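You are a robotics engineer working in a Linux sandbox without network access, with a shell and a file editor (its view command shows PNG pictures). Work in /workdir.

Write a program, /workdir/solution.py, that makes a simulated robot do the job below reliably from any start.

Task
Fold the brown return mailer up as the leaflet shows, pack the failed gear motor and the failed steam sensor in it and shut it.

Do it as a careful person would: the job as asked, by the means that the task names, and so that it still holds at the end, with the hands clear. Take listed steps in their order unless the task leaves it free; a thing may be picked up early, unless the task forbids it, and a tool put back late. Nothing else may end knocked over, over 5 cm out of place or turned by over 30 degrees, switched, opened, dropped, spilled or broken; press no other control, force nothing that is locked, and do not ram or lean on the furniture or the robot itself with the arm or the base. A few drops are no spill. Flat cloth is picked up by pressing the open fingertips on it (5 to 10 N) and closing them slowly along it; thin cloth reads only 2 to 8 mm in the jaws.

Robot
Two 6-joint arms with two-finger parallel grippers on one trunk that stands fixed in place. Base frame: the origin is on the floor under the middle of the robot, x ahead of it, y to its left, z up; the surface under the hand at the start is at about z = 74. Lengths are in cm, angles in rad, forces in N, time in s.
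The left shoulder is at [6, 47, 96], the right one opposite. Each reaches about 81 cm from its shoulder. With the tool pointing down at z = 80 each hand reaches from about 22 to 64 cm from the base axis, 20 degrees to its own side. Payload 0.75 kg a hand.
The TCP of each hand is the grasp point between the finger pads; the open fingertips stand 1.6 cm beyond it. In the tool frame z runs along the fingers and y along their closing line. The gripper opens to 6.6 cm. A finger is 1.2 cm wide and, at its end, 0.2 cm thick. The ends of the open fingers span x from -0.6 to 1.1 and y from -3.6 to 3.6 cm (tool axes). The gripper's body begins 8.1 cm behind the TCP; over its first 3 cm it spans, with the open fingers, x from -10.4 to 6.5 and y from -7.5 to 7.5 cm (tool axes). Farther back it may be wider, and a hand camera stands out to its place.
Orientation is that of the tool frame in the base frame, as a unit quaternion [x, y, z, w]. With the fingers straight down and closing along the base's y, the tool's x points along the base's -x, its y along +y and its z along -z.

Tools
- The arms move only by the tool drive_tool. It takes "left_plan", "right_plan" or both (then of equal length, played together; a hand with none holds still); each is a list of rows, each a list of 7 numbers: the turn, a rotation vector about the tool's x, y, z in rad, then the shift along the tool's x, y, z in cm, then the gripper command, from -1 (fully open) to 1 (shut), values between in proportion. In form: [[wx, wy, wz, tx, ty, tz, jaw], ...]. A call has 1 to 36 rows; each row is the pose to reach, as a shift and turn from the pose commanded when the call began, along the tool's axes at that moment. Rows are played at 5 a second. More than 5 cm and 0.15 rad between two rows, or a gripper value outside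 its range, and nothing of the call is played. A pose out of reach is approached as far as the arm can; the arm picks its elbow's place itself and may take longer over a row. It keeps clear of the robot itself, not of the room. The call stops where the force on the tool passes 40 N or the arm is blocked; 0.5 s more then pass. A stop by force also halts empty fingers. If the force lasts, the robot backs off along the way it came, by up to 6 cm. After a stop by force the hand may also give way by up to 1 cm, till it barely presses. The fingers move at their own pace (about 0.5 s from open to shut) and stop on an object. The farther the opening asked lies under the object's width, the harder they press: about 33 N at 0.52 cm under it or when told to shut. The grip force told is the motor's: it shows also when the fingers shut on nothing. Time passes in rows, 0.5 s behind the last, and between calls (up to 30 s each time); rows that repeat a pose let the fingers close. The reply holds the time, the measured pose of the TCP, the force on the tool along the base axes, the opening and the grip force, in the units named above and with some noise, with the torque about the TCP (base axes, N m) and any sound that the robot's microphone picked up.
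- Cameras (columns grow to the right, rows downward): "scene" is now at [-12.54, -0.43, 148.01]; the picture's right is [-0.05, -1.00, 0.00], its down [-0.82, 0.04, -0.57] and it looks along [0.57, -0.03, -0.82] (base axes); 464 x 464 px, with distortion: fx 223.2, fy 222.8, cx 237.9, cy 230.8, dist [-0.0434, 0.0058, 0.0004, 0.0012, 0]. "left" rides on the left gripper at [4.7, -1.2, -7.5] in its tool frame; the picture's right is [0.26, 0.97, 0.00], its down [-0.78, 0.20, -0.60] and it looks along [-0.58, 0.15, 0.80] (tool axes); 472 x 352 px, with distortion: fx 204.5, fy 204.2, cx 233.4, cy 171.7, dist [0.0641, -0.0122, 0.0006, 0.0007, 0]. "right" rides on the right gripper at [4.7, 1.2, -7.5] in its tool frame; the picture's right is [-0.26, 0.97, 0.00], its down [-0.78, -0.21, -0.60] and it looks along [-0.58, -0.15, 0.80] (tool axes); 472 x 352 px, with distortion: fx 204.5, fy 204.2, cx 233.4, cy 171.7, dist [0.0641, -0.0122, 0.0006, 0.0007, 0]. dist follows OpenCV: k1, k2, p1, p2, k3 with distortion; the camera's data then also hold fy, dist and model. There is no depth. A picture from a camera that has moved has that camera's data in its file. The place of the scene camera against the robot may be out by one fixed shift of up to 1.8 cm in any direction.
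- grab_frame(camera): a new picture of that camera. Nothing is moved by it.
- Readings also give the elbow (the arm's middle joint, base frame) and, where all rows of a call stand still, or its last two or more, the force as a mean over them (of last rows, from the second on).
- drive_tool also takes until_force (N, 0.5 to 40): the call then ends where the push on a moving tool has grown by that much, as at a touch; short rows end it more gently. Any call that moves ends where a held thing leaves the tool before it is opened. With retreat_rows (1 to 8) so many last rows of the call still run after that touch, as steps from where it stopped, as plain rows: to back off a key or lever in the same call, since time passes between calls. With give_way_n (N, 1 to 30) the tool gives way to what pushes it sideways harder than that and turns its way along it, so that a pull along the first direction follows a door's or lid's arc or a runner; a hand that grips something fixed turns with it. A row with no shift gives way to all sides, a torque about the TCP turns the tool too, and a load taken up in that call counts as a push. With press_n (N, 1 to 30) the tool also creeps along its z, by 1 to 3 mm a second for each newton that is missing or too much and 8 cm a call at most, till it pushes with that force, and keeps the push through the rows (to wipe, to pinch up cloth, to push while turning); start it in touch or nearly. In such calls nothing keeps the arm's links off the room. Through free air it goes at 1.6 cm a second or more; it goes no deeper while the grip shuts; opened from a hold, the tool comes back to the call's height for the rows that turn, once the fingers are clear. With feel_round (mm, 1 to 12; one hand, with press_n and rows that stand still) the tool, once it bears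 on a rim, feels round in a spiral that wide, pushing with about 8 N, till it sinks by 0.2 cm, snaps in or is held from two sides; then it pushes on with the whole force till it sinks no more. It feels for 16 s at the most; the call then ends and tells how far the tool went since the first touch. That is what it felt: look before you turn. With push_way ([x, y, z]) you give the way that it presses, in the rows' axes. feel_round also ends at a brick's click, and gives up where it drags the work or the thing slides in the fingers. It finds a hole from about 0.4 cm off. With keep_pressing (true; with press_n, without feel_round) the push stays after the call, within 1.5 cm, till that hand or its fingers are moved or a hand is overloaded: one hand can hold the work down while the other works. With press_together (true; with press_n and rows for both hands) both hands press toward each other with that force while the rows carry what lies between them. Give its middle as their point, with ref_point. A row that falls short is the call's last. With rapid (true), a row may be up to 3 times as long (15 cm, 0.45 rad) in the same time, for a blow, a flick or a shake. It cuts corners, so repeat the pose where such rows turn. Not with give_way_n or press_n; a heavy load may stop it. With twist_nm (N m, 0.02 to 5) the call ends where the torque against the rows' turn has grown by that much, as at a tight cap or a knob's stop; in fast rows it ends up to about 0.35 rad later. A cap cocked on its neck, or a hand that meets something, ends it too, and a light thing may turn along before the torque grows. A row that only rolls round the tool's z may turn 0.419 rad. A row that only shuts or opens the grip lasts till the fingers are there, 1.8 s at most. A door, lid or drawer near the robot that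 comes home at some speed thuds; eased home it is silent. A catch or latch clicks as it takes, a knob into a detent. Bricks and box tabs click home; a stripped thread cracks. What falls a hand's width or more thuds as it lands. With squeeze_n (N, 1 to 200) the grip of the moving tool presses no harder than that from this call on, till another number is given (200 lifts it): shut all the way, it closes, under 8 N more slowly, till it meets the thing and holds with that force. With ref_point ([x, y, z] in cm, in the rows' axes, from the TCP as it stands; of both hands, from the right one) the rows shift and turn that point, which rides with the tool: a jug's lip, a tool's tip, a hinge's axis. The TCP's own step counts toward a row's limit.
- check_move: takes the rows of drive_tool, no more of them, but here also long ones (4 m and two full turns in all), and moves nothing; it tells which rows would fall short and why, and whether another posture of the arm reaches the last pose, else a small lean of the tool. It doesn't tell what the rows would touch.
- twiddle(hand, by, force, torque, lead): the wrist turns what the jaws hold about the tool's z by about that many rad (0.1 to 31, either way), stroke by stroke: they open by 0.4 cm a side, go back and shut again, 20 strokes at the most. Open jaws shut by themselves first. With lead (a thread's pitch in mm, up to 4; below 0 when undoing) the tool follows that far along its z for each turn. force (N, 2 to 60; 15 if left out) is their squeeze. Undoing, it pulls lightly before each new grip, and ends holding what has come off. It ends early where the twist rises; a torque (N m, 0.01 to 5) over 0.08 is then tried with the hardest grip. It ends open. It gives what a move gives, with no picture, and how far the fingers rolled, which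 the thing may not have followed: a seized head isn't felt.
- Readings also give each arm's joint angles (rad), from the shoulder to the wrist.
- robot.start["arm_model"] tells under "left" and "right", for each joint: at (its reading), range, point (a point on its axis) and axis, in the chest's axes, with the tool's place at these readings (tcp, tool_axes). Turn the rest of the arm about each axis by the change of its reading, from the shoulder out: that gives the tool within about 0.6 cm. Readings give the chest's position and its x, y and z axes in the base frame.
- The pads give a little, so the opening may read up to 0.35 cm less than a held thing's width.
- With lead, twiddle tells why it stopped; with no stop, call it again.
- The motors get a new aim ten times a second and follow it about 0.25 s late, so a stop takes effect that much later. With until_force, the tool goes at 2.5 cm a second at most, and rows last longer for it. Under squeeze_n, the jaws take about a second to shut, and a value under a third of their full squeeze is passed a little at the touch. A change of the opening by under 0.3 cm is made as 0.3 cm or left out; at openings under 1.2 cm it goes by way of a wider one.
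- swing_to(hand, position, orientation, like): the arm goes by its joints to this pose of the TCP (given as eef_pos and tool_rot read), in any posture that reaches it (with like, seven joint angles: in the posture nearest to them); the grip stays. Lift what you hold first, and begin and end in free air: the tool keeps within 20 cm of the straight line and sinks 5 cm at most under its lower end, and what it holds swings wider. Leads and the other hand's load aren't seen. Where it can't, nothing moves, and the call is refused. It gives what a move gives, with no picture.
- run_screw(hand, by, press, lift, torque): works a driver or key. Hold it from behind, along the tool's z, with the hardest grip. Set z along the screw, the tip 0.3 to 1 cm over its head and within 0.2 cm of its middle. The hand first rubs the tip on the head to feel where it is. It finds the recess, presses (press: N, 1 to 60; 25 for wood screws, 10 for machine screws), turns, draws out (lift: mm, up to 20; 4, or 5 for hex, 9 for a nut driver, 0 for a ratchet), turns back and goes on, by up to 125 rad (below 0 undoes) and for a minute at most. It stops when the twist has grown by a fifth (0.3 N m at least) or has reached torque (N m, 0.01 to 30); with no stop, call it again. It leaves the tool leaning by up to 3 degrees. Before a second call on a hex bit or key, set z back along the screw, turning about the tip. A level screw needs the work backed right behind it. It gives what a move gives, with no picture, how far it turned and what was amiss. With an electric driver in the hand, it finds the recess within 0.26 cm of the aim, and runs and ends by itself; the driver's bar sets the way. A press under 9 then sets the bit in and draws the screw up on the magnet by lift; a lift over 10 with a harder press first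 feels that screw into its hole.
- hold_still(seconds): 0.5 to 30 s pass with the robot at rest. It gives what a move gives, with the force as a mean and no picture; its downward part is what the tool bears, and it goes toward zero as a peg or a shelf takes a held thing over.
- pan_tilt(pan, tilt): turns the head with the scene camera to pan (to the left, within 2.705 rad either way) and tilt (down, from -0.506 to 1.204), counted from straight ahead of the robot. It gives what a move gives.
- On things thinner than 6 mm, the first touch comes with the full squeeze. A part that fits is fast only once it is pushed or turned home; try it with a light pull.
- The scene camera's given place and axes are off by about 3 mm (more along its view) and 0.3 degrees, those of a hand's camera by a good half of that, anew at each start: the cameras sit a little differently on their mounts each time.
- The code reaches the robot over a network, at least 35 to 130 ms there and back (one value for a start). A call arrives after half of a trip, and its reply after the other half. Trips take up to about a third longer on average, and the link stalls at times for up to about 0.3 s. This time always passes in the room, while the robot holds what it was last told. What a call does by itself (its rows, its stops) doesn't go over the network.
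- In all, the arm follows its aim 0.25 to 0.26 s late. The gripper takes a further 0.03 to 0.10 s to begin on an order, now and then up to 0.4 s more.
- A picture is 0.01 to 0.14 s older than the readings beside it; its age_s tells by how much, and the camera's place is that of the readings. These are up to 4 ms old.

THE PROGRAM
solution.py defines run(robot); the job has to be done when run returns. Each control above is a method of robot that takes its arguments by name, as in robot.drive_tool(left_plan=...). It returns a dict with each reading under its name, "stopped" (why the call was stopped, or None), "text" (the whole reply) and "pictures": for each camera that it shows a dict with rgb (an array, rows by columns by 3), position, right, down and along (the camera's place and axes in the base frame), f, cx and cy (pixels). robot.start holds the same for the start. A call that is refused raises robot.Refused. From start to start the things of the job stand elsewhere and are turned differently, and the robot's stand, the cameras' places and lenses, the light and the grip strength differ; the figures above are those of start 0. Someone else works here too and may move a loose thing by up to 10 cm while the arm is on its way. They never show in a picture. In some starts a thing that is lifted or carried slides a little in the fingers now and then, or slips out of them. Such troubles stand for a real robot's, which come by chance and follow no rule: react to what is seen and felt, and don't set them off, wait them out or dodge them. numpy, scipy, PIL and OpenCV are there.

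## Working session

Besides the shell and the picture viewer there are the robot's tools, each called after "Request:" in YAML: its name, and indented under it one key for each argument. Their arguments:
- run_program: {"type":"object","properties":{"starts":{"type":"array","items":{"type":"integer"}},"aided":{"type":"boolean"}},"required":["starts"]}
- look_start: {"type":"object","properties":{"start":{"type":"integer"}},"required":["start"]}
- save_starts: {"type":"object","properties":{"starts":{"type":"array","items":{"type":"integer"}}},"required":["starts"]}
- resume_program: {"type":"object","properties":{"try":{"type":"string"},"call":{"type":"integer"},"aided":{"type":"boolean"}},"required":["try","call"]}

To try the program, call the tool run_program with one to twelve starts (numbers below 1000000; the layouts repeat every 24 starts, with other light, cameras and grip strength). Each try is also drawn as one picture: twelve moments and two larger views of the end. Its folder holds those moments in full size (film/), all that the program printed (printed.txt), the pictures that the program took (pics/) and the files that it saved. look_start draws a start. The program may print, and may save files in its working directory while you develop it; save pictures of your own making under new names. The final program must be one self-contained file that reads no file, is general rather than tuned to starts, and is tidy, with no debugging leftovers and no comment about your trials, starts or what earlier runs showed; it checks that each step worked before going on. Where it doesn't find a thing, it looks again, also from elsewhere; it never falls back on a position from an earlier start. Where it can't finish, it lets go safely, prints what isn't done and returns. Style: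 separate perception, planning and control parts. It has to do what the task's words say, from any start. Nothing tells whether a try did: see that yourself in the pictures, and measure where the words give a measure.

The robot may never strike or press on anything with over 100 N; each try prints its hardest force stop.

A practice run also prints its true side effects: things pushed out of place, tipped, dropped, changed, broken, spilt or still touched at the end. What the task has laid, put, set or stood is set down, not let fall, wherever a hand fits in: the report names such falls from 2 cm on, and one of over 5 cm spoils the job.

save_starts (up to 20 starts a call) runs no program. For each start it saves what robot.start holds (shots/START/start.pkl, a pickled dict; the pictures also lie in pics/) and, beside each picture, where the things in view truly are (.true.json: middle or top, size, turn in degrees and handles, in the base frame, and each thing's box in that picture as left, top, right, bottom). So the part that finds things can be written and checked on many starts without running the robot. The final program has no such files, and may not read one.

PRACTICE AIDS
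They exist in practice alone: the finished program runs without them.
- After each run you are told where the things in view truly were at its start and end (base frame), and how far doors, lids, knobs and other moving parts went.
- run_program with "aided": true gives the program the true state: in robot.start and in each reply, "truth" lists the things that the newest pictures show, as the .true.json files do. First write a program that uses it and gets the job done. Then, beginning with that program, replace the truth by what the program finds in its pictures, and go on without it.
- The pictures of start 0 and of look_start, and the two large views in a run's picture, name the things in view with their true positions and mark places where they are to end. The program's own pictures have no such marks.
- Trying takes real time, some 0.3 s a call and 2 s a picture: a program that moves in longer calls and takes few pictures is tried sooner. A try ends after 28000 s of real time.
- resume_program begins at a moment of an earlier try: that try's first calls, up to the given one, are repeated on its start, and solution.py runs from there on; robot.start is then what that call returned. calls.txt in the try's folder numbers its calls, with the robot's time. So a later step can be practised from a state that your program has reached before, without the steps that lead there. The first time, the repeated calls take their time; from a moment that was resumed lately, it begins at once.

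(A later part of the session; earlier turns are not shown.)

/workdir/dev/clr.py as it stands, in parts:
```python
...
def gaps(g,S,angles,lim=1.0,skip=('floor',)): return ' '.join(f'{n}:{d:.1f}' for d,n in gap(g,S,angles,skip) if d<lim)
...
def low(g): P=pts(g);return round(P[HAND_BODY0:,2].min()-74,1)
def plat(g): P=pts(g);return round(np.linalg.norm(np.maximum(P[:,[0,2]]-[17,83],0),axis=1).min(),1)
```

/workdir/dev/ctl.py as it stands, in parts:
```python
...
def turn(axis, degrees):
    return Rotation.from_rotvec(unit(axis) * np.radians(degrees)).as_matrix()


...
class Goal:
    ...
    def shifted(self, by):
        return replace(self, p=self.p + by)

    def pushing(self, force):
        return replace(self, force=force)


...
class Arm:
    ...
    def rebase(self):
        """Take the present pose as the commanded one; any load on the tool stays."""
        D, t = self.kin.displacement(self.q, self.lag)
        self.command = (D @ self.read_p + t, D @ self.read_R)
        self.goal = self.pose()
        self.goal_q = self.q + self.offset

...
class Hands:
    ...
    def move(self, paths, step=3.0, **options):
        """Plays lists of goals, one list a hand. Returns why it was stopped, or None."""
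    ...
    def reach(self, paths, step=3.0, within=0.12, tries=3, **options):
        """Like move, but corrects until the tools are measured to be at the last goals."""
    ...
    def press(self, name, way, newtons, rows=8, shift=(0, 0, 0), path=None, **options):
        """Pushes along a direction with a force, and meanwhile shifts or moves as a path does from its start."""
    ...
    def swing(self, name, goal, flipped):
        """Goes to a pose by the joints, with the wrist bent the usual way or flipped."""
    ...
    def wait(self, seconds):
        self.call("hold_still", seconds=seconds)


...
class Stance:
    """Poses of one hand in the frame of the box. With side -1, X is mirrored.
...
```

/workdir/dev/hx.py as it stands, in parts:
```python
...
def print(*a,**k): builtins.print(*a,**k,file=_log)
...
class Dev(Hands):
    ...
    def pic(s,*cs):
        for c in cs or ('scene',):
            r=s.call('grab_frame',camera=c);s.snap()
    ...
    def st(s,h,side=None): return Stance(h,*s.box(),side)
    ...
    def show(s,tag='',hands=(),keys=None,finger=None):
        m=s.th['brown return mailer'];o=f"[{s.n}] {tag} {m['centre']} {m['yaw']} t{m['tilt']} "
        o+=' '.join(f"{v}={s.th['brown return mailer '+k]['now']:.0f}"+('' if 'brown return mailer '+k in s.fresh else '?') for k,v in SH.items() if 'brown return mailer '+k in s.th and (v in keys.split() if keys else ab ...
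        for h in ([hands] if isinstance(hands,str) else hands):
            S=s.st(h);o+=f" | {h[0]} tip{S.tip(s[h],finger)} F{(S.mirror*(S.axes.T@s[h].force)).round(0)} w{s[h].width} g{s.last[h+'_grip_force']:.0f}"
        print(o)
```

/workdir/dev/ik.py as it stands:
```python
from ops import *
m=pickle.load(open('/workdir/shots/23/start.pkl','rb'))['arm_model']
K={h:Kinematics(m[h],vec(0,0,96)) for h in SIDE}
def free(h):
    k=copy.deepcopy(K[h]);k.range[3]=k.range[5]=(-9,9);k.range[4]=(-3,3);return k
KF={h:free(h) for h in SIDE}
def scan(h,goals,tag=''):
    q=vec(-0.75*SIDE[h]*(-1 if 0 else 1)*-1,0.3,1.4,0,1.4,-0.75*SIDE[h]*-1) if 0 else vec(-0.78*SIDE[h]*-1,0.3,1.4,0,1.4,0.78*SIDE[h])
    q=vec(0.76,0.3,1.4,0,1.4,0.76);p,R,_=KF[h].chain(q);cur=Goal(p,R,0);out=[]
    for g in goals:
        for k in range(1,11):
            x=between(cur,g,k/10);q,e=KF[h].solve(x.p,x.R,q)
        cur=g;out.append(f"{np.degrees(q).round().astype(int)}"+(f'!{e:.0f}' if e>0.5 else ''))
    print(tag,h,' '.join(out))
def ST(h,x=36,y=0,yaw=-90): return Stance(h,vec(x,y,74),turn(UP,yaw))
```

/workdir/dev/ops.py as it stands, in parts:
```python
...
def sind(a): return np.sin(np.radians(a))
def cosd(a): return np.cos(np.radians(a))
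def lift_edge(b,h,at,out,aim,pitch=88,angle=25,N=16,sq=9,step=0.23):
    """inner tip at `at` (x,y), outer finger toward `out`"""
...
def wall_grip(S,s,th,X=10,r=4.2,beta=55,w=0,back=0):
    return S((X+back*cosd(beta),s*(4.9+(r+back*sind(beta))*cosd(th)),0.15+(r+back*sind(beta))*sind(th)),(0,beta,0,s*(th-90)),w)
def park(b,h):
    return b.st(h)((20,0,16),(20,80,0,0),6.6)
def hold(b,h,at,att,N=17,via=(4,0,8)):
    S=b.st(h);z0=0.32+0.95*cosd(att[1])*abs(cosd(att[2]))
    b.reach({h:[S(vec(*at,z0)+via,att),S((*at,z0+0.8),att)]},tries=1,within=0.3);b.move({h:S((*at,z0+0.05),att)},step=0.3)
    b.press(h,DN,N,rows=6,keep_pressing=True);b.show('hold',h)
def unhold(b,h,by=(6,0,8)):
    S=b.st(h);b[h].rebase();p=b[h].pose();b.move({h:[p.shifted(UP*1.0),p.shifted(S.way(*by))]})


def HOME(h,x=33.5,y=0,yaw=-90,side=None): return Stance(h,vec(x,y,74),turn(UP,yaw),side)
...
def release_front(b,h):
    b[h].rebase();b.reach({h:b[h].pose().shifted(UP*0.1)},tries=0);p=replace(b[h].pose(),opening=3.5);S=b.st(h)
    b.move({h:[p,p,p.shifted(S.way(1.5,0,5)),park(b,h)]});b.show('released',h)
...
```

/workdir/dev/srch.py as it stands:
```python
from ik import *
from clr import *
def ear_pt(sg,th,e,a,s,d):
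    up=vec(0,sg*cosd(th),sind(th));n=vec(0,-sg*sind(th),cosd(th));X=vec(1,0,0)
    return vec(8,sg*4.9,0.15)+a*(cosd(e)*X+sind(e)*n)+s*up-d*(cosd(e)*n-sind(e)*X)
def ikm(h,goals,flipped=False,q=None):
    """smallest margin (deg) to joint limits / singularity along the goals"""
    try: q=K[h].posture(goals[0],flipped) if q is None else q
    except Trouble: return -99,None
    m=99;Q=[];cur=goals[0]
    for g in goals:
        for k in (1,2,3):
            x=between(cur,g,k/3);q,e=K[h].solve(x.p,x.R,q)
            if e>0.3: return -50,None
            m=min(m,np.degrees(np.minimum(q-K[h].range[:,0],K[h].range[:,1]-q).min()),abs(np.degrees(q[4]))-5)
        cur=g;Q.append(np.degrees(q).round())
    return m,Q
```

```bash
cd /workdir/dev; cat > /workdir/tmp/s1.py <<'E'
import sys;sys.path.insert(0,'/workdir/dev')
from srch import *
def tilted(S,psi):
    T=turn(S.axes[:,0],psi);p=S.origin+S.axes@vec(0,-4.9,0)
    return Stance(S.hand,p+T@(S.origin-p),T@S.axes)
for x in (36,38,40):
  for be in (50,65,78,90):
    S=HOME(R_,x);G=[wall_grip(tilted(S,p),-1,86,2.8,4.3,be) for p in (0,10,20,30,38)]
    m,Q=ikm(R_,G);print('R',x,be,round(m),Q and Q[-1],'plat',plat(G[-1]),'low',low(G[-1]))
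for x in (36,38,40):
  for be in (25,32,40):
   for fl in (False,True):
    S=HOME(L,x);S2=HOME(L,34.5)
    G=[wall_grip(tilted(S,30),1,10,6.5,4.3,be,5,8),wall_grip(tilted(S,30),1,10,6.5,4.3,be,5),wall_grip(tilted(S,15),1,50,6.5,4.3,be),wall_grip(S,1,90,6.5,4.3,be),wall_grip(S2,1,110,6.5,4.3,be),wall_grip(S2,1,125,6.5,4.3,be),wall_grip(S2,1,143,6.5,4.3,be)]
    m,Q=ikm(L,G,fl);print('L',x,be,fl,round(m),Q and (Q[0],Q[3],Q[-1]),'plat',plat(G[-1]),'low',low(G[1]),low(G[3]),low(G[-1]),gaps(G[-1],S2,{'front':85,'back':143},0.8))
E
python /workdir/tmp/s1.py
```

```text
R 36 50 -50 None plat 0.0 low 2.2
R 36 65 5 [  76.   33.  117. -108.   30.   75.] plat 0.0 low 3.6
R 36 78 25 [ 79.  36. 107. -74.  39.  45.] plat 0.0 low 4.5
R 36 90 29 [ 80.  41.  95. -57.  52.  30.] plat 0.0 low 5.0
R 38 50 -50 None plat 0.4 low 2.2
R 38 65 5 [  73.   34.  116. -110.   29.   75.] plat 0.0 low 3.6
R 38 78 25 [ 76.  36. 106. -75.  37.  43.] plat 0.0 low 4.5
R 38 90 28 [ 78.  41.  94. -57.  51.  28.] plat 0.0 low 5.0
R 40 50 -50 None plat 2.4 low 2.2
R 40 65 5 [  70.   34.  114. -112.   27.   74.] plat 1.6 low 3.6
R 40 78 25 [ 73.  37. 105. -75.  36.  41.] plat 1.4 low 4.5
R 40 90 26 [ 75.  42.  93. -58.  50.  26.] plat 1.5 low 5.0
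L 36 25 False -50 None plat 4.9 low 2.9 2.2 -2.4 left inner/B:-1.3 back/f:-0.1 left back ear/f:-0.1 lid/f:-0.1 left wing/f:-0.0 left top/B:0.0 left outer/f:0.0 left top/f:0.1 left front ear/f:0.1 left inner/f:0.2 left outer/B:0.5
L 36 25 True 17 (array([  16.,   50.,   84., -104.,  -81.,   99.]), array([ 31.,  44., 105., -77., -53.,  34.]), array([ 43.,  48., 123., -28., -67., -51.])) plat 4.9 low 2.9 2.2 -2.4 left inner/B:-1.3 back/f:-0.1 left back ear/f:-0.1 lid/f:-0.1 left wing/f:-0.0 left top/B:0.0 left outer/f:0.0 left top/f:0.1 left front ear/f:0.1 left inner/f:0.2 left outer/B:0.5
L 36 32 False -50 None plat 4.5 low 3.7 3.5 -1.8 left inner/B:-0.5 left front ear/f:-0.3 back/f:-0.1 left back ear/f:-0.1 lid/f:-0.1 left wing/f:-0.0 left top/B:0.1 left top/f:0.4 left outer/f:0.4 left outer/B:0.6 left inner/f:0.6 left front ear/B:0.7
L 36 32 True 16 (array([  18.,   52.,   75., -111.,  -84.,  107.]), array([ 32.,  41., 104., -84., -46.,  42.]), array([ 47.,  45., 126., -18., -62., -54.])) plat 4.5 low 3.7 3.5 -1.8 left inner/B:-0.5 left front ear/f:-0.3 back/f:-0.1 left back ear/f:-0.1 lid/f:-0.1 left wing/f:-0.0 left top/B:0.1 left top/f:0.4 left outer/f:0.4 left outer/B:0.6 left inner/f:0.6 left front ear/B:0.7
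L 36 40 False -50 None plat 3.7 low 4.5 5.0 -1.0 left front ear/f:-0.6 back/f:-0.1 left back ear/f:-0.1 lid/f:-0.1 left wing/f:-0.0 left wing/B:0.0 left front ear/B:0.4 left inner/B:0.5 left top/B:0.5 left outer/B:0.8
L 36 40 True 13 (array([  19.,   55.,   63., -118.,  -90.,  116.]), array([ 34.,  39., 102., -96., -39.,  55.]), array([ 52.,  42., 127.,  -5., -55., -59.])) plat 3.7 low 4.5 5.0 -1.0 left front ear/f:-0.6 back/f:-0.1 left back ear/f:-0.1 lid/f:-0.1 left wing/f:-0.0 left wing/B:0.0 left front ear/B:0.4 left inner/B:0.5 left top/B:0.5 left outer/B:0.8
L 38 25 False -50 None plat 4.9 low 2.9 2.2 -2.4 left inner/B:-1.3 back/f:-0.1 left back ear/f:-0.1 lid/f:-0.1 left wing/f:-0.0 left top/B:0.0 left outer/f:0.0 left top/f:0.1 left front ear/f:0.1 left inner/f:0.2 left outer/B:0.5
L 38 25 True 14 (array([  16.,   53.,   78., -105.,  -83.,  102.]), array([ 30.,  46., 100., -80., -53.,  37.]), array([ 43.,  48., 123., -28., -67., -51.])) plat 4.9 low 2.9 2.2 -2.4 left inner/B:-1.3 back/f:-0.1 left back ear/f:-0.1 lid/f:-0.1 left wing/f:-0.0 left top/B:0.0 left outer/f:0.0 left top/f:0.1 left front ear/f:0.1 left inner/f:0.2 left outer/B:0.5
L 38 32 False -50 None plat 4.5 low 3.7 3.5 -1.8 left inner/B:-0.5 left front ear/f:-0.3 back/f:-0.1 left back ear/f:-0.1 lid/f:-0.1 left wing/f:-0.0 left top/B:0.1 left top/f:0.4 left outer/f:0.4 left outer/B:0.6 left inner/f:0.6 left front ear/B:0.7
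L 38 32 True 13 (array([  17.,   55.,   68., -111.,  -86.,  111.]), array([ 31.,  43.,  99., -88., -47.,  46.]), array([ 47.,  45., 126., -18., -62., -54.])) plat 4.5 low 3.7 3.5 -1.8 left inner/B:-0.5 left front ear/f:-0.3 back/f:-0.1 left back ear/f:-0.1 lid/f:-0.1 left wing/f:-0.0 left top/B:0.1 left top/f:0.4 left outer/f:0.4 left outer/B:0.6 left inner/f:0.6 left front ear/B:0.7
L 38 40 False -50 None plat 3.7 low 4.5 5.0 -1.0 left front ear/f:-0.6 back/f:-0.1 left back ear/f:-0.1 lid/f:-0.1 left wing/f:-0.0 left wing/B:0.0 left front ear/B:0.4 left inner/B:0.5 left top/B:0.5 left outer/B:0.8
L 38 40 True 10 (array([  18.,   59.,   55., -118.,  -92.,  120.]), array([  33.,   41.,   98., -100.,  -41.,   58.]), array([ 52.,  42., 127.,  -5., -55., -59.])) plat 3.7 low 4.5 5.0 -1.0 left front ear/f:-0.6 back/f:-0.1 left back ear/f:-0.1 lid/f:-0.1 left wing/f:-0.0 left wing/B:0.0 left front ear/B:0.4 left inner/B:0.5 left top/B:0.5 left outer/B:0.8
L 40 25 False -50 None plat 4.9 low 2.9 2.2 -2.4 left inner/B:-1.3 back/f:-0.1 left back ear/f:-0.1 lid/f:-0.1 left wing/f:-0.0 left top/B:0.0 left outer/f:0.0 left top/f:0.1 left front ear/f:0.1 left inner/f:0.2 left outer/B:0.5
L 40 25 True 11 (array([  15.,   56.,   71., -105.,  -84.,  106.]), array([ 28.,  48.,  95., -83., -53.,  41.]), array([ 43.,  48., 123., -28., -67., -51.])) plat 4.9 low 2.9 2.2 -2.4 left inner/B:-1.3 back/f:-0.1 left back ear/f:-0.1 lid/f:-0.1 left wing/f:-0.0 left top/B:0.0 left outer/f:0.0 left top/f:0.1 left front ear/f:0.1 left inner/f:0.2 left outer/B:0.5
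L 40 32 False -50 None plat 4.5 low 3.7 3.5 -1.8 left inner/B:-0.5 left front ear/f:-0.3 back/f:-0.1 left back ear/f:-0.1 lid/f:-0.1 left wing/f:-0.0 left top/B:0.1 left top/f:0.4 left outer/f:0.4 left outer/B:0.6 left inner/f:0.6 left front ear/B:0.7
L 40 32 True 9 (array([  16.,   59.,   60., -112.,  -88.,  114.]), array([ 30.,  45.,  95., -91., -47.,  49.]), array([ 47.,  45., 126., -18., -62., -54.])) plat 4.5 low 3.7 3.5 -1.8 left inner/B:-0.5 left front ear/f:-0.3 back/f:-0.1 left back ear/f:-0.1 lid/f:-0.1 left wing/f:-0.0 left top/B:0.1 left top/f:0.4 left outer/f:0.4 left outer/B:0.6 left inner/f:0.6 left front ear/B:0.7
L 40 40 False -50 None plat 3.7 low 4.5 5.0 -1.0 left front ear/f:-0.6 back/f:-0.1 left back ear/f:-0.1 lid/f:-0.1 left wing/f:-0.0 left wing/B:0.0 left front ear/B:0.4 left inner/B:0.5 left top/B:0.5 left outer/B:0.8
L 40 40 True 5 (array([  18.,   65.,   43., -118.,  -95.,  124.]), array([  32.,   43.,   93., -104.,  -42.,   62.]), array([ 52.,  42., 127.,  -5., -55., -59.])) plat 3.7 low 4.5 5.0 -1.0 left front ear/f:-0.6 back/f:-0.1 left back ear/f:-0.1 lid/f:-0.1 left wing/f:-0.0 left wing/B:0.0 left front ear/B:0.4 left inner/B:0.5 left top/B:0.5 left outer/B:0.8
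```

```bash
cd /workdir/dev; cat > /workdir/tmp/s1.py <<'E'
import sys;sys.path.insert(0,'/workdir/dev')
from srch import *
def tilted(S,psi,lift=0):
    T=turn(S.axes[:,0],psi);p=S.origin+S.axes@vec(0,-4.9,0)
    return Stance(S.hand,p+T@(S.origin-p)+UP*lift,T@S.axes)
def fork(S,s,th,X,r,be,bank,w):
    tip=vec(X,s*(4.9+r*cosd(th)),0.15+r*sind(th))+0.15*vec(0,s*sind(th),-cosd(th))
    return S(tip,(0,be,0,s*bank),w,(0,s,1))
for x in (36,37,38):
  for be in (78,90):
    S=HOME(R_,x)
    print('R',x,be,[(p,plat(wall_grip(tilted(S,p),-1,86,2.8,4.3,be))) for p in (15,20,25,30)])
for x,yaw in ((33,-90),(35,-90),(35,-105)):
  for be in (25,32,40):
   for bank in (22,30,38):
    for fl in (False,True):
     S=HOME(L,37);S2=HOME(L,x,0,yaw)
     G=[wall_grip(tilted(S,30),1,10,6.5,5.3,be,5),wall_grip(tilted(S,15),1,50,6.5,5.3,be),wall_grip(S,1,90,6.5,5.3,be),wall_grip(S2,1,110,6.5,5.3,be),fork(S2,1,143,6.5,5.3,be,bank,(53-bank)*0.1)]
     m,Q=ikm(L,G,fl)
     if m>0 and (not fl or x==35 and yaw==-90):print('L',x,yaw,be,bank,fl,round(m),Q and (Q[0],Q[-1]),'plat',plat(G[-1]),'low',low(G[-1]),gaps(G[-1],S2,{'front':85,'back':143},0.1))
E
python /workdir/tmp/s1.py
```

```text
R 36 78 [(15, np.float64(2.7)), (20, np.float64(1.5)), (25, np.float64(0.6)), (30, np.float64(0.0))]
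R 36 90 [(15, np.float64(2.8)), (20, np.float64(1.6)), (25, np.float64(0.8)), (30, np.float64(0.1))]
R 37 78 [(15, np.float64(3.7)), (20, np.float64(2.5)), (25, np.float64(1.2)), (30, np.float64(0.0))]
R 37 90 [(15, np.float64(3.7)), (20, np.float64(2.5)), (25, np.float64(1.6)), (30, np.float64(0.2))]
R 38 78 [(15, np.float64(4.6)), (20, np.float64(3.4)), (25, np.float64(2.0)), (30, np.float64(0.6))]
R 38 90 [(15, np.float64(4.6)), (20, np.float64(3.5)), (25, np.float64(2.1)), (30, np.float64(0.7))]
L 35 -90 25 22 True 15 (array([ 25.,  55.,  78., -99., -76., 102.]), array([ 40.,  42., 122., -46., -56., -12.])) plat 7.5 low 0.0 left front ear/f:-0.8 back/f:-0.3 left back ear/f:-0.3 left wing/f:-0.1 left inner/B:-0.1
L 35 -90 25 30 True 15 (array([ 25.,  55.,  78., -99., -76., 102.]), array([ 41.,  43., 123., -40., -58., -23.])) plat 7.6 low -0.1 left front ear/f:-0.6 back/f:-0.2 left back ear/f:-0.2 left inner/B:-0.1 left wing/f:-0.0
L 35 -90 25 38 True 15 (array([ 25.,  55.,  78., -99., -76., 102.]), array([ 42.,  44., 124., -35., -60., -33.])) plat 7.7 low -0.5 left front ear/f:-0.5 back/f:-0.2 left inner/B:-0.2 left back ear/f:-0.1
L 35 -90 32 22 True 14 (array([  25.,   56.,   71., -106.,  -79.,  109.]), array([ 43.,  38., 123., -43., -46., -11.])) plat 7.1 low 1.2 left front ear/f:-0.8 left wing/f:-0.5 left back ear/f:-0.2 back/f:-0.2
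L 35 -90 32 30 True 14 (array([  25.,   56.,   71., -106.,  -79.,  109.]), array([ 44.,  39., 125., -35., -49., -24.])) plat 7.0 low 1.1 left front ear/f:-0.7 left wing/f:-0.3 back/f:-0.2 left back ear/f:-0.1
L 35 -90 32 38 True 14 (array([  25.,   56.,   71., -106.,  -79.,  109.]), array([ 45.,  40., 125., -28., -52., -35.])) plat 7.0 low 0.4 left front ear/f:-0.7 back/f:-0.1 left wing/f:-0.1 left back ear/f:-0.1
L 35 -90 40 22 True 11 (array([  26.,   59.,   61., -114.,  -83.,  117.]), array([ 46.,  34., 123., -39., -34., -10.])) plat 6.7 low 2.6 left wing/f:-0.8 left front ear/f:-0.8 back/f:-0.2 left back ear/f:-0.1 front/f:0.1
L 35 -90 40 30 True 11 (array([  26.,   59.,   61., -114.,  -83.,  117.]), array([ 48.,  35., 125., -27., -38., -26.])) plat 6.4 low 2.4 left front ear/f:-0.8 left wing/f:-0.6 back/f:-0.1 left back ear/f:-0.1
L 35 -90 40 38 True 11 (array([  26.,   59.,   61., -114.,  -83.,  117.]), array([ 49.,  37., 126., -17., -43., -40.])) plat 6.3 low 1.4 left front ear/f:-0.8 left wing/f:-0.4 back/f:-0.1 left back ear/f:-0.0 left wing/B:0.1
L 35 -105 40 22 False 2 (array([ 26.,  59.,  61.,  66.,  83., -63.]), array([  38.,   38.,  114.,  106.,   39., -173.])) plat 10.7 low 2.6 left wing/f:-0.8 left front ear/f:-0.8 back/f:-0.2 left back ear/f:-0.1 front/f:0.1
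```

```bash
cd /workdir; cat >> dev/ops.py <<'E'
# ---- second design
def tilted(S,psi,lift=0):
    T=turn(S.axes[:,0],psi);p=S.origin+S.axes@vec(0,-4.9,0)
    return Stance(S.hand,p+T@(S.origin-p)+UP*lift,T@S.axes)
def fork(S,s,th,X,r,be,most):
    bank=min(th-90,most);w=(th-90-bank)*0.1
    tip=vec(X,s*(4.9+r*cosd(th)),0.15+r*sind(th))+min(w,0.15)*vec(0,s*sind(th),-cosd(th))
    return S(tip,(0,be,0,s*bank),w,(0,s,1))
def front_wall(b,h):
    o=OTHER[h];X=2.8;OUT=(0,-1,0);att=(0,78,0,4);be=78
    lift_edge(b,h,(X,-4.35),OUT,0,angle=30,sq=10);S=b.st(h)
    b.move({h:S((X,-11.4,3),att,6.6,OUT),o:b.st(o)((8,2.4,9),(-10,55,0,0))})
    hold(b,o,(3,2.4),(-10,55,0,0),20)
    b.reach({h:S((X,-11.2,1.0),att,6.6,OUT)},tries=1);b.move({h:S((X,-11.1,0.45),att,6.6,OUT)},step=0.4);b.show('behind',h,finger=OUT)
    b.press(h,S.way(0,1,0),3.5,rows=7);b.show('in',h,finger=OUT)
    for i in range(6):
        z=S.tip(b[h],OUT)[2]
        if z>3.9 or (hx.DRY and i>2):break
        b.press(h,S.way(0,1,0),3.5,rows=8,shift=UP*min(2.2,4.9-z));b.show('up',h,finger=OUT)
    S=b.st(h);G=lambda th,w=0,back=0,r=3.8:wall_grip(S,-1,th,X,r,be,w,back);f=S.way(0,1,0)
    b.move({h:[S((X,-6.2,4.2),(0,be,0,0),2.5,OUT).pushing(f),G(85,1.0),G(85,0)]},step=0.5);b.show('pinch',h)
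    b.mem['front']=(S.tip(b[h])[0],S.tip(b[h])[2]-0.15,be)
def front_fold(b,h):
    o=OTHER[h];X,r,be=b.mem['front']
    unhold(b,o);b.move({o:park(b,o)});b.show('alone',h)
    S=HOME(h,34);G=lambda th:wall_grip(S,-1,th,X,r,be)
    b[h].rebase();b.move({h:b[h].goal.shifted(UP*0.8)});b.reach({h:G(65).shifted(UP*0.9)},tries=1,within=0.2);b.show('home',h);th=65
    for a in(90,115,130,144):
        b.move({h:[G(x).pushing(DN*8) for x in np.linspace(th,a,int(a-th)//4+1)[1:]]});th=a;b.show(f'fold {a}',h)
    b.wait(20);b.show('held',h)
    b.move({h:[G(x).pushing(DN*(x-86)/8) for x in np.linspace(140,86,14)]});b.show('back',h)
def back_wall(b,h):
    o=OTHER[h];X,r,be=b.mem['front'];x=39.5
    F=lambda psi,x=x,lift=0:wall_grip(tilted(HOME(o,x),psi,lift),-1,86,X,r,be)
    W=lambda psi,th,w=0,x=x,X=6.3:wall_grip(tilted(HOME(h,x),psi),1,th,X,5.0,40,w)
    b.move({o:[F(8,34,0.3),F(20,37,0.3),F(31,x,0.3)]});b.reach({o:F(31)},tries=1,within=0.2);b.show('tilted',o)
    b.swing(h,W(24,6,6.6,X=19).shifted(UP*6),True);b.show('swung',h)
    b.reach({h:W(24,4,6.6,X=15)},tries=1,within=0.3);b.pic('scene',h);b.reach({h:W(24,4,6.6)},tries=1,within=0.2);b.show('around',h)
    b.move({h:[W(24,4)]*3});b.show('pinch',h)
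    for a,c in((20,14),(13,28),(6,42),(0,56)):
        b.move({h:W(a,c),o:F(a+1).pushing(DN*3)},step=0.7);b.show(f'flatten {a} {c}',(h,o))
    b.move({h:[W(0,th,x=xx).pushing(DN*5) for th,xx in((68,38.5),(80,37.5),(92,36.5))],o:[F(0,xx).pushing(DN*2) for xx in(38.5,37.5,36.5)]},step=0.7);b.show('upright',(h,o))
    b.move({h:W(0,92,x=36.5).pushing(DN*12)})
    release_front(b,o);b.show('alone',h);S=HOME(h,36.5);th=92
    for a in(115,130,145):
        b.move({h:[fork(S,1,t,6.3,5.0,40,38).pushing(DN*8) for t in np.linspace(th,a,int(a-th)//4+1)[1:]]});th=a;b.show(f'fold {a}',h)
    b.wait(20);b.pic('scene');b.show('held',h)
    b.move({h:[fork(S,1,t,6.3,5.0,40,38).pushing(DN*(t-86)/8) for t in np.linspace(141,86,14)]});b.show('back',h)
    b.mem['grip']=W(0,86,x=36.5)
E
cat > solution.py <<'E'
import sys; sys.path.insert(0,'/workdir/dev')
from ops import *
def run(robot):
    b=Dev(robot,23);b.mem['assume']={};h=R_
    b.mem['front']=(b.st(h).tip(b[h])[0],b.st(h).tip(b[h])[2]-0.15,78)
    front_fold(b,R_);back_wall(b,L)
E
W= dev/pre 043 22
```

```text
   CHECK call 26 right ['platform'] [26.96 -4.65 79.54] [ 1.25  0.52  1.84 -0.65  0.57  0.22]
   CHECK call 27 right ['platform'] [27.21 -4.68 78.14] [ 1.21  0.56  1.81 -0.48  0.55  0.06]
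Traceback (most recent call last):
  File "/workdir/dev/dry.py", line 62, in <module>
    runpy.run_path('/workdir/solution.py')['run'](f);print('time',f.r['time'])
    ~~~~~~~~~~~~~~~~~~~~~~~~~~~~~~~~~~~~~~~~~~~~~^^^
  File "/workdir/solution.py", line 6, in run
    front_fold(b,R_);back_wall(b,L)
    ~~~~~~~~~~^^^^^^
  File "/workdir/dev/ops.py", line 346, in front_fold
    b.move({h:[G(x).pushing(DN*8) for x in np.linspace(th,a,int(a-th)//4+1)[1:]]});th=a;b.show(f'fold {a}',h)
    ~~~~~~^^^^^^^^^^^^^^^^^^^^^^^^^^^^^^^^^^^^^^^^^^^^^^^^^^^^^^^^^^^^^^^^^^^^^^^^
  File "/workdir/dev/hx.py", line 52, in f
    try:r=getattr(Hands,name)(s,*a,**k)
          ~~~~~~~~~~~~~~~~~~~^^^^^^^^^^
  File "/workdir/dev/ctl.py", line 196, in move
    rows[name] += [(*self[name].command_for(goal), goal.opening) for goal in goals]
                     ~~~~~~~~~~~~~~~~~~~~~~^^^^^^
  File "/workdir/dev/ctl.py", line 149, in command_for
    raise Trouble(f"the {self.name} hand cannot reach {goal.p.round(1)}")
ctl.Trouble: the right hand cannot reach [33.9 -3.3 77.7]
```

```bash
cd /workdir; ls; ls dev; wc -l dev/*.py; cat solution.py
```

```text
dev
pics
runs
shots
solution.py
start0
tmp
__pycache__
clr.py
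ctl.py
dry.py
fit0.py
fit1.py
fit2.py
hx.py
ik.py
lg
lg2
lib.py
model.py
mont.py
ops.py
pre
rect.py
sn.py
srch.py
   29 dev/clr.py
  292 dev/ctl.py
   62 dev/dry.py
   54 dev/fit0.py
   63 dev/fit1.py
   22 dev/fit2.py
   90 dev/hx.py
   15 dev/ik.py
  198 dev/lib.py
   45 dev/model.py
   21 dev/mont.py
  366 dev/ops.py
   18 dev/rect.py
    6 dev/sn.py
   17 dev/srch.py
 1298 total
import sys; sys.path.insert(0,'/workdir/dev')
from ops import *
def run(robot):
    b=Dev(robot,23);b.mem['assume']={};h=R_
    b.mem['front']=(b.st(h).tip(b[h])[0],b.st(h).tip(b[h])[2]-0.15,78)
    front_fold(b,R_);back_wall(b,L)
```

```bash
cd /workdir; cat dev/ctl.py
```

```text
from dataclasses import dataclass, field, replace

import numpy as np
from scipy.spatial.transform import Rotation

LEFT, RIGHT = "left", "right"
SIDE = {LEFT: -1, RIGHT: 1}
OTHER = {LEFT: RIGHT, RIGHT: LEFT}
FULL_OPENING = 6.6
TIP_AHEAD = 1.6
UP = np.array([0.0, 0.0, 1.0])


class Trouble(Exception):
    """A step cannot be carried out."""


def vec(*values):
    return np.array(values, float)


def unit(v):
    return np.asarray(v, float) / np.linalg.norm(v)


def turn(axis, degrees):
    return Rotation.from_rotvec(unit(axis) * np.radians(degrees)).as_matrix()


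def rotvec(matrix):
    return Rotation.from_matrix(matrix).as_rotvec()


def from_rotvec(v):
    angle = np.linalg.norm(v)
    if angle < 1e-12:
        return np.eye(3)
    x, y, z = v / angle
    k = np.array([[0, -z, y], [z, 0, -x], [-y, x, 0]])
    return np.eye(3) + np.sin(angle) * k + (1 - np.cos(angle)) * k @ k


@dataclass
class Goal:
    """A pose of the TCP in the base frame, the opening of the jaws, and the force that the tool exerts there."""
    p: np.ndarray
    R: np.ndarray
    opening: float
    force: np.ndarray = field(default_factory=lambda: np.zeros(3))

    def shifted(self, by):
        return replace(self, p=self.p + by)

    def pushing(self, force):
        return replace(self, force=force)


class Kinematics:
    """The six moving joints of one arm."""
    JOINTS = [0, 1, 3, 4, 5, 6]

    def __init__(self, model, chest):
        self.home = np.array(model["at"])[self.JOINTS]
        self.range = np.array(model["range"])[self.JOINTS]
        self.points = np.array(model["point"])[self.JOINTS] + chest
        self.axes = np.array([unit(model["axis"][j]) for j in self.JOINTS])
        self.tcp = np.array(model["tcp"]) + chest
        self.tool = Rotation.from_matrix(np.array(model["tool_axes"]).T).as_matrix()

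    def chain(self, q):
        """The pose of the TCP and its Jacobian."""
        R, t, points, axes = np.eye(3), np.zeros(3), [], []
        for point, axis, angle in zip(self.points, self.axes, q - self.home):
            points.append(R @ point + t)
            axes.append(R @ axis)
            R = R @ from_rotvec(axis * angle)
            t = points[-1] - R @ point
        p = R @ self.tcp + t
        return p, R @ self.tool, np.vstack([np.cross(axes, p - points).T, np.transpose(axes)])

    def solve(self, p, R, q):
        """Joint angles near q for a pose, and by how much they miss it."""
        weight = vec(1, 1, 1, 20, 20, 20)
        for _ in range(60):
            p0, R0, J = self.chain(q)
            miss = weight * np.r_[p - p0, rotvec(R @ R0.T)]
            if np.linalg.norm(miss) < 0.01:
                break
            J = weight[:, None] * J
            step = np.linalg.solve(J.T @ J + 0.5 * np.eye(6), J.T @ miss)
            q = np.clip(q + step * min(1, 0.3 / np.abs(step).max()), *self.range.T)
        return q, np.linalg.norm(miss)

    def posture(self, goal, flipped):
        """Joint angles for a pose, with the elbow up and the wrist bent the usual way or flipped."""
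        heading = np.arctan2(*(goal.p - self.points[0])[1::-1])
        for twist in (0, -1.5, 1.5):
            for roll in (0, -2, 2):
                q, miss = self.solve(goal.p, goal.R, vec(heading, 0.5, 1.5, twist, -1 if flipped else 1, roll))
                if miss < 0.1 and (q[4] < 0) == flipped:
                    return q
        raise Trouble(f"no posture of the arm reaches {goal.p.round(1)}")

    def displacement(self, q, change):
        """The rigid motion (turn, shift) of the tool when the joints change."""
        (p0, R0, _), (p1, R1, _) = self.chain(q), self.chain(q + change)
        D = R1 @ R0.T
        return D, p1 - D @ p0


class Arm:
    """One arm: its readings, its calibration, and what it was last told."""
    FRICTION_LAG = vec(1.5, 11, 7.5, 2, 4, 1) * 1e-3
    STIFFNESS = vec(60, 240, 210, 30, 100, 15) * 100

    def __init__(self, name, start):
        self.name = name
        self.kin = Kinematics(start["arm_model"][name], np.round(start["chest position"], 1))
        self.offset = np.zeros(6)
        self.mount = np.zeros(6)
        self.read(start)
        self.opening = self.width
        self.lag = np.zeros(6)
        self.rebase()

    def read(self, reply):
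        self.q = np.array(reply[self.name + "_joint angles"])[Kinematics.JOINTS]
        self.read_p = np.array(reply[self.name + "_eef_pos"])
        self.read_R = Rotation.from_quat(reply[self.name + "_tool_rot"]).as_matrix()
        self.width = reply[self.name + "_gripper_width"]
        self.force = np.array(reply[self.name + "_force"])

    def pose(self):
        """Where the tool truly is."""
        D, t = self.kin.displacement(self.q, self.offset)
        return Goal(D @ self.read_p + t, D @ self.read_R, self.opening)

    def rebase(self):
        """Take the present pose as the commanded one; any load on the tool stays."""
        D, t = self.kin.displacement(self.q, self.lag)
        self.command = (D @ self.read_p + t, D @ self.read_R)
        self.goal = self.pose()
        self.goal_q = self.q + self.offset

    def command_for(self, goal):
        """The pose to command so that the tool truly comes to rest at the goal."""
        q, miss = self.kin.solve(goal.p, goal.R, self.goal_q)
        if miss > 0.5:
            raise Trouble(f"the {self.name} hand cannot reach {goal.p.round(1)}")
        self.lag = np.clip(self.lag + 3 * (q - self.goal_q), -self.FRICTION_LAG, self.FRICTION_LAG)
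        self.goal, self.goal_q = goal, q
        give = self.kin.chain(q)[2][:3].T @ goal.force / self.STIFFNESS
        D, t = self.kin.displacement(q, self.lag + give - self.offset)
        return D @ goal.p + t, D @ goal.R


def jaw_command(opening):
    return float(np.clip(1 - 2 * opening / FULL_OPENING, -1, 1))


def between(a, b, share):
    return Goal(a.p + (b.p - a.p) * share, a.R @ from_rotvec(rotvec(a.R.T @ b.R) * share),
                a.opening + (b.opening - a.opening) * share, a.force + (b.force - a.force) * share)


class Hands:
    """Moves the two tools through true poses."""

    def __init__(self, robot):
        self.robot = robot
        self.arms = {name: Arm(name, robot.start) for name in SIDE}

    def __getitem__(self, name):
        return self.arms[name]

    def call(self, tool, **arguments):
        reply = getattr(self.robot, tool)(**arguments)
        for arm in self.arms.values():
            if arm.name + "_eef_pos" in reply:
                arm.read(reply)
            if reply.get("stopped") or any(key.startswith(arm.name + " hand out of reach") for key in reply):
                arm.lag = np.zeros(6)
                arm.rebase()
        return reply

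    def move(self, paths, step=3.0, **options):
        """Plays lists of goals, one list a hand. Returns why it was stopped, or None."""
        paths = {name: [path] if isinstance(path, Goal) else path for name, path in paths.items()}
        rows = {name: [] for name in paths}
        for i in range(max(map(len, paths.values()))):
            legs = {name: (self[name].goal, path[min(i, len(path) - 1)]) for name, path in paths.items()}
            count = int(max(max(np.linalg.norm(b.p - a.p) / step, np.linalg.norm(rotvec(a.R.T @ b.R)) / 0.12)
                            for a, b in legs.values())) + 1
            for name, (a, b) in legs.items():
                goals = [between(a, b, k / count) for k in range(1, count + 1)]
                rows[name] += [(*self[name].command_for(goal), goal.opening) for goal in goals]
        for first in range(0, len(rows[name]), 36):
            plans = {}
            for name in paths:
                arm, part = self[name], rows[name][first:first + 36]
                p0, R0 = arm.command
                plans[name + "_plan"] = [[*map(float, rotvec(R0.T @ R)), *map(float, R0.T @ (p - p0)),
                                          jaw_command(opening)] for p, R, opening in part]
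                arm.command, arm.opening = part[-1][:2], part[-1][2]
            stopped = self.call("drive_tool", **plans, **options)["stopped"]
            if stopped:
                return stopped
        return None

    def reach(self, paths, step=3.0, within=0.12, tries=3, **options):
        """Like move, but corrects until the tools are measured to be at the last goals."""
        paths = {name: [path] if isinstance(path, Goal) else path for name, path in paths.items()}
        for _ in range(1 + tries):
            for name in paths:
                self[name].rebase()
            stopped = self.move(paths, step, **options)
            paths = {name: path[-1:] for name, path in paths.items() if self.miss(name, path[-1]) > within}
            if stopped or not paths:
                break
        return stopped

    def miss(self, name, goal):
        pose = self[name].pose()
        return max(np.linalg.norm(pose.p - goal.p), 4 * np.linalg.norm(rotvec(pose.R.T @ goal.R)))

    def press(self, name, way, newtons, rows=8, shift=(0, 0, 0), path=None, **options):
        """Pushes along a direction with a force, and meanwhile shifts or moves as a path does from its start."""
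        arm = self[name]
        here, q = arm.pose(), arm.q
        path = path or [here.shifted(np.asarray(shift) * k / rows) for k in range(rows + 1)]
        plan = [[*map(float, rotvec(here.R.T @ goal.R @ path[0].R.T @ here.R)),
                 *map(float, here.R.T @ (goal.p - path[0].p)), jaw_command(goal.opening)] for goal in path[1:]]
        arm.opening = path[-1].opening
        reply = self.call("drive_tool", **{name + "_plan": plan}, push_way=list(map(float, here.R.T @ unit(way))),
                          press_n=newtons, **options)
        arm.lag = np.clip(arm.lag + 3 * (arm.q - q), -arm.FRICTION_LAG, arm.FRICTION_LAG)
        arm.rebase()
        return reply["stopped"]

    def swing(self, name, goal, flipped):
        """Goes to a pose by the joints, with the wrist bent the usual way or flipped."""
        arm = self[name]
        q = arm.kin.posture(goal, flipped)
        p, R, _ = arm.kin.chain(q)
        D, t = arm.kin.displacement(q, -arm.offset)
        reply = self.call("swing_to", hand=name, position=list(map(float, D @ goal.p + t)),
                          orientation=list(map(float, Rotation.from_matrix(D @ goal.R).as_quat())),
                          like=list(map(float, np.insert(q - arm.offset, 2, 0))))
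        arm.lag = np.zeros(6)
        arm.rebase()
        return reply["stopped"]

    def wait(self, seconds):
        self.call("hold_still", seconds=seconds)


def attitude(aim, pitch, roll, bank):
    """Tool axes: aim from +X towards +Y, pitch below level, roll about the fingers, bank about the aim."""
    return turn(UP, aim) @ turn([1, 0, 0], bank) @ turn([0, 1, 0], 90 + pitch) @ turn(UP, roll)


class Stance:
    """Poses of one hand in the frame of the box. With side -1, X is mirrored.

    The attitude is always given as seen by the hand: aim 0 points across to the other arm's side,
    aim 90 points from the front of the box to its back.
    """

    def __init__(self, hand, origin, axes, side=None):
        self.hand, self.origin, self.axes = hand, origin, axes
        self.mirror = vec(SIDE[hand] if side is None else side, 1, 1)

    def way(self, *v):
        return self.axes @ (self.mirror * v)

    def orientation(self, aim, pitch, roll=0, bank=0):
        if self.hand == RIGHT:
            aim, roll, bank = 180 - aim, -roll, -bank
        return self.axes @ attitude(aim, pitch, roll, bank)

    def tip_offset(self, R, opening, finger):
        """From the TCP to the fingertip that lies farthest along `finger` (None: between the tips)."""
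        sign = 0 if finger is None else np.sign(R[:, 1] @ self.way(*finger))
        return R @ vec(0, sign * opening / 2, TIP_AHEAD)

    def __call__(self, tip, pose, opening=0.0, finger=None):
        R = self.orientation(*pose)
        return Goal(self.origin + self.way(*tip) - self.tip_offset(R, opening, finger), R, opening)

    def tip(self, arm, finger=None):
        pose = arm.pose()
        return self.mirror * (self.axes.T @ (pose.p + self.tip_offset(pose.R, arm.width, finger) - self.origin))
```

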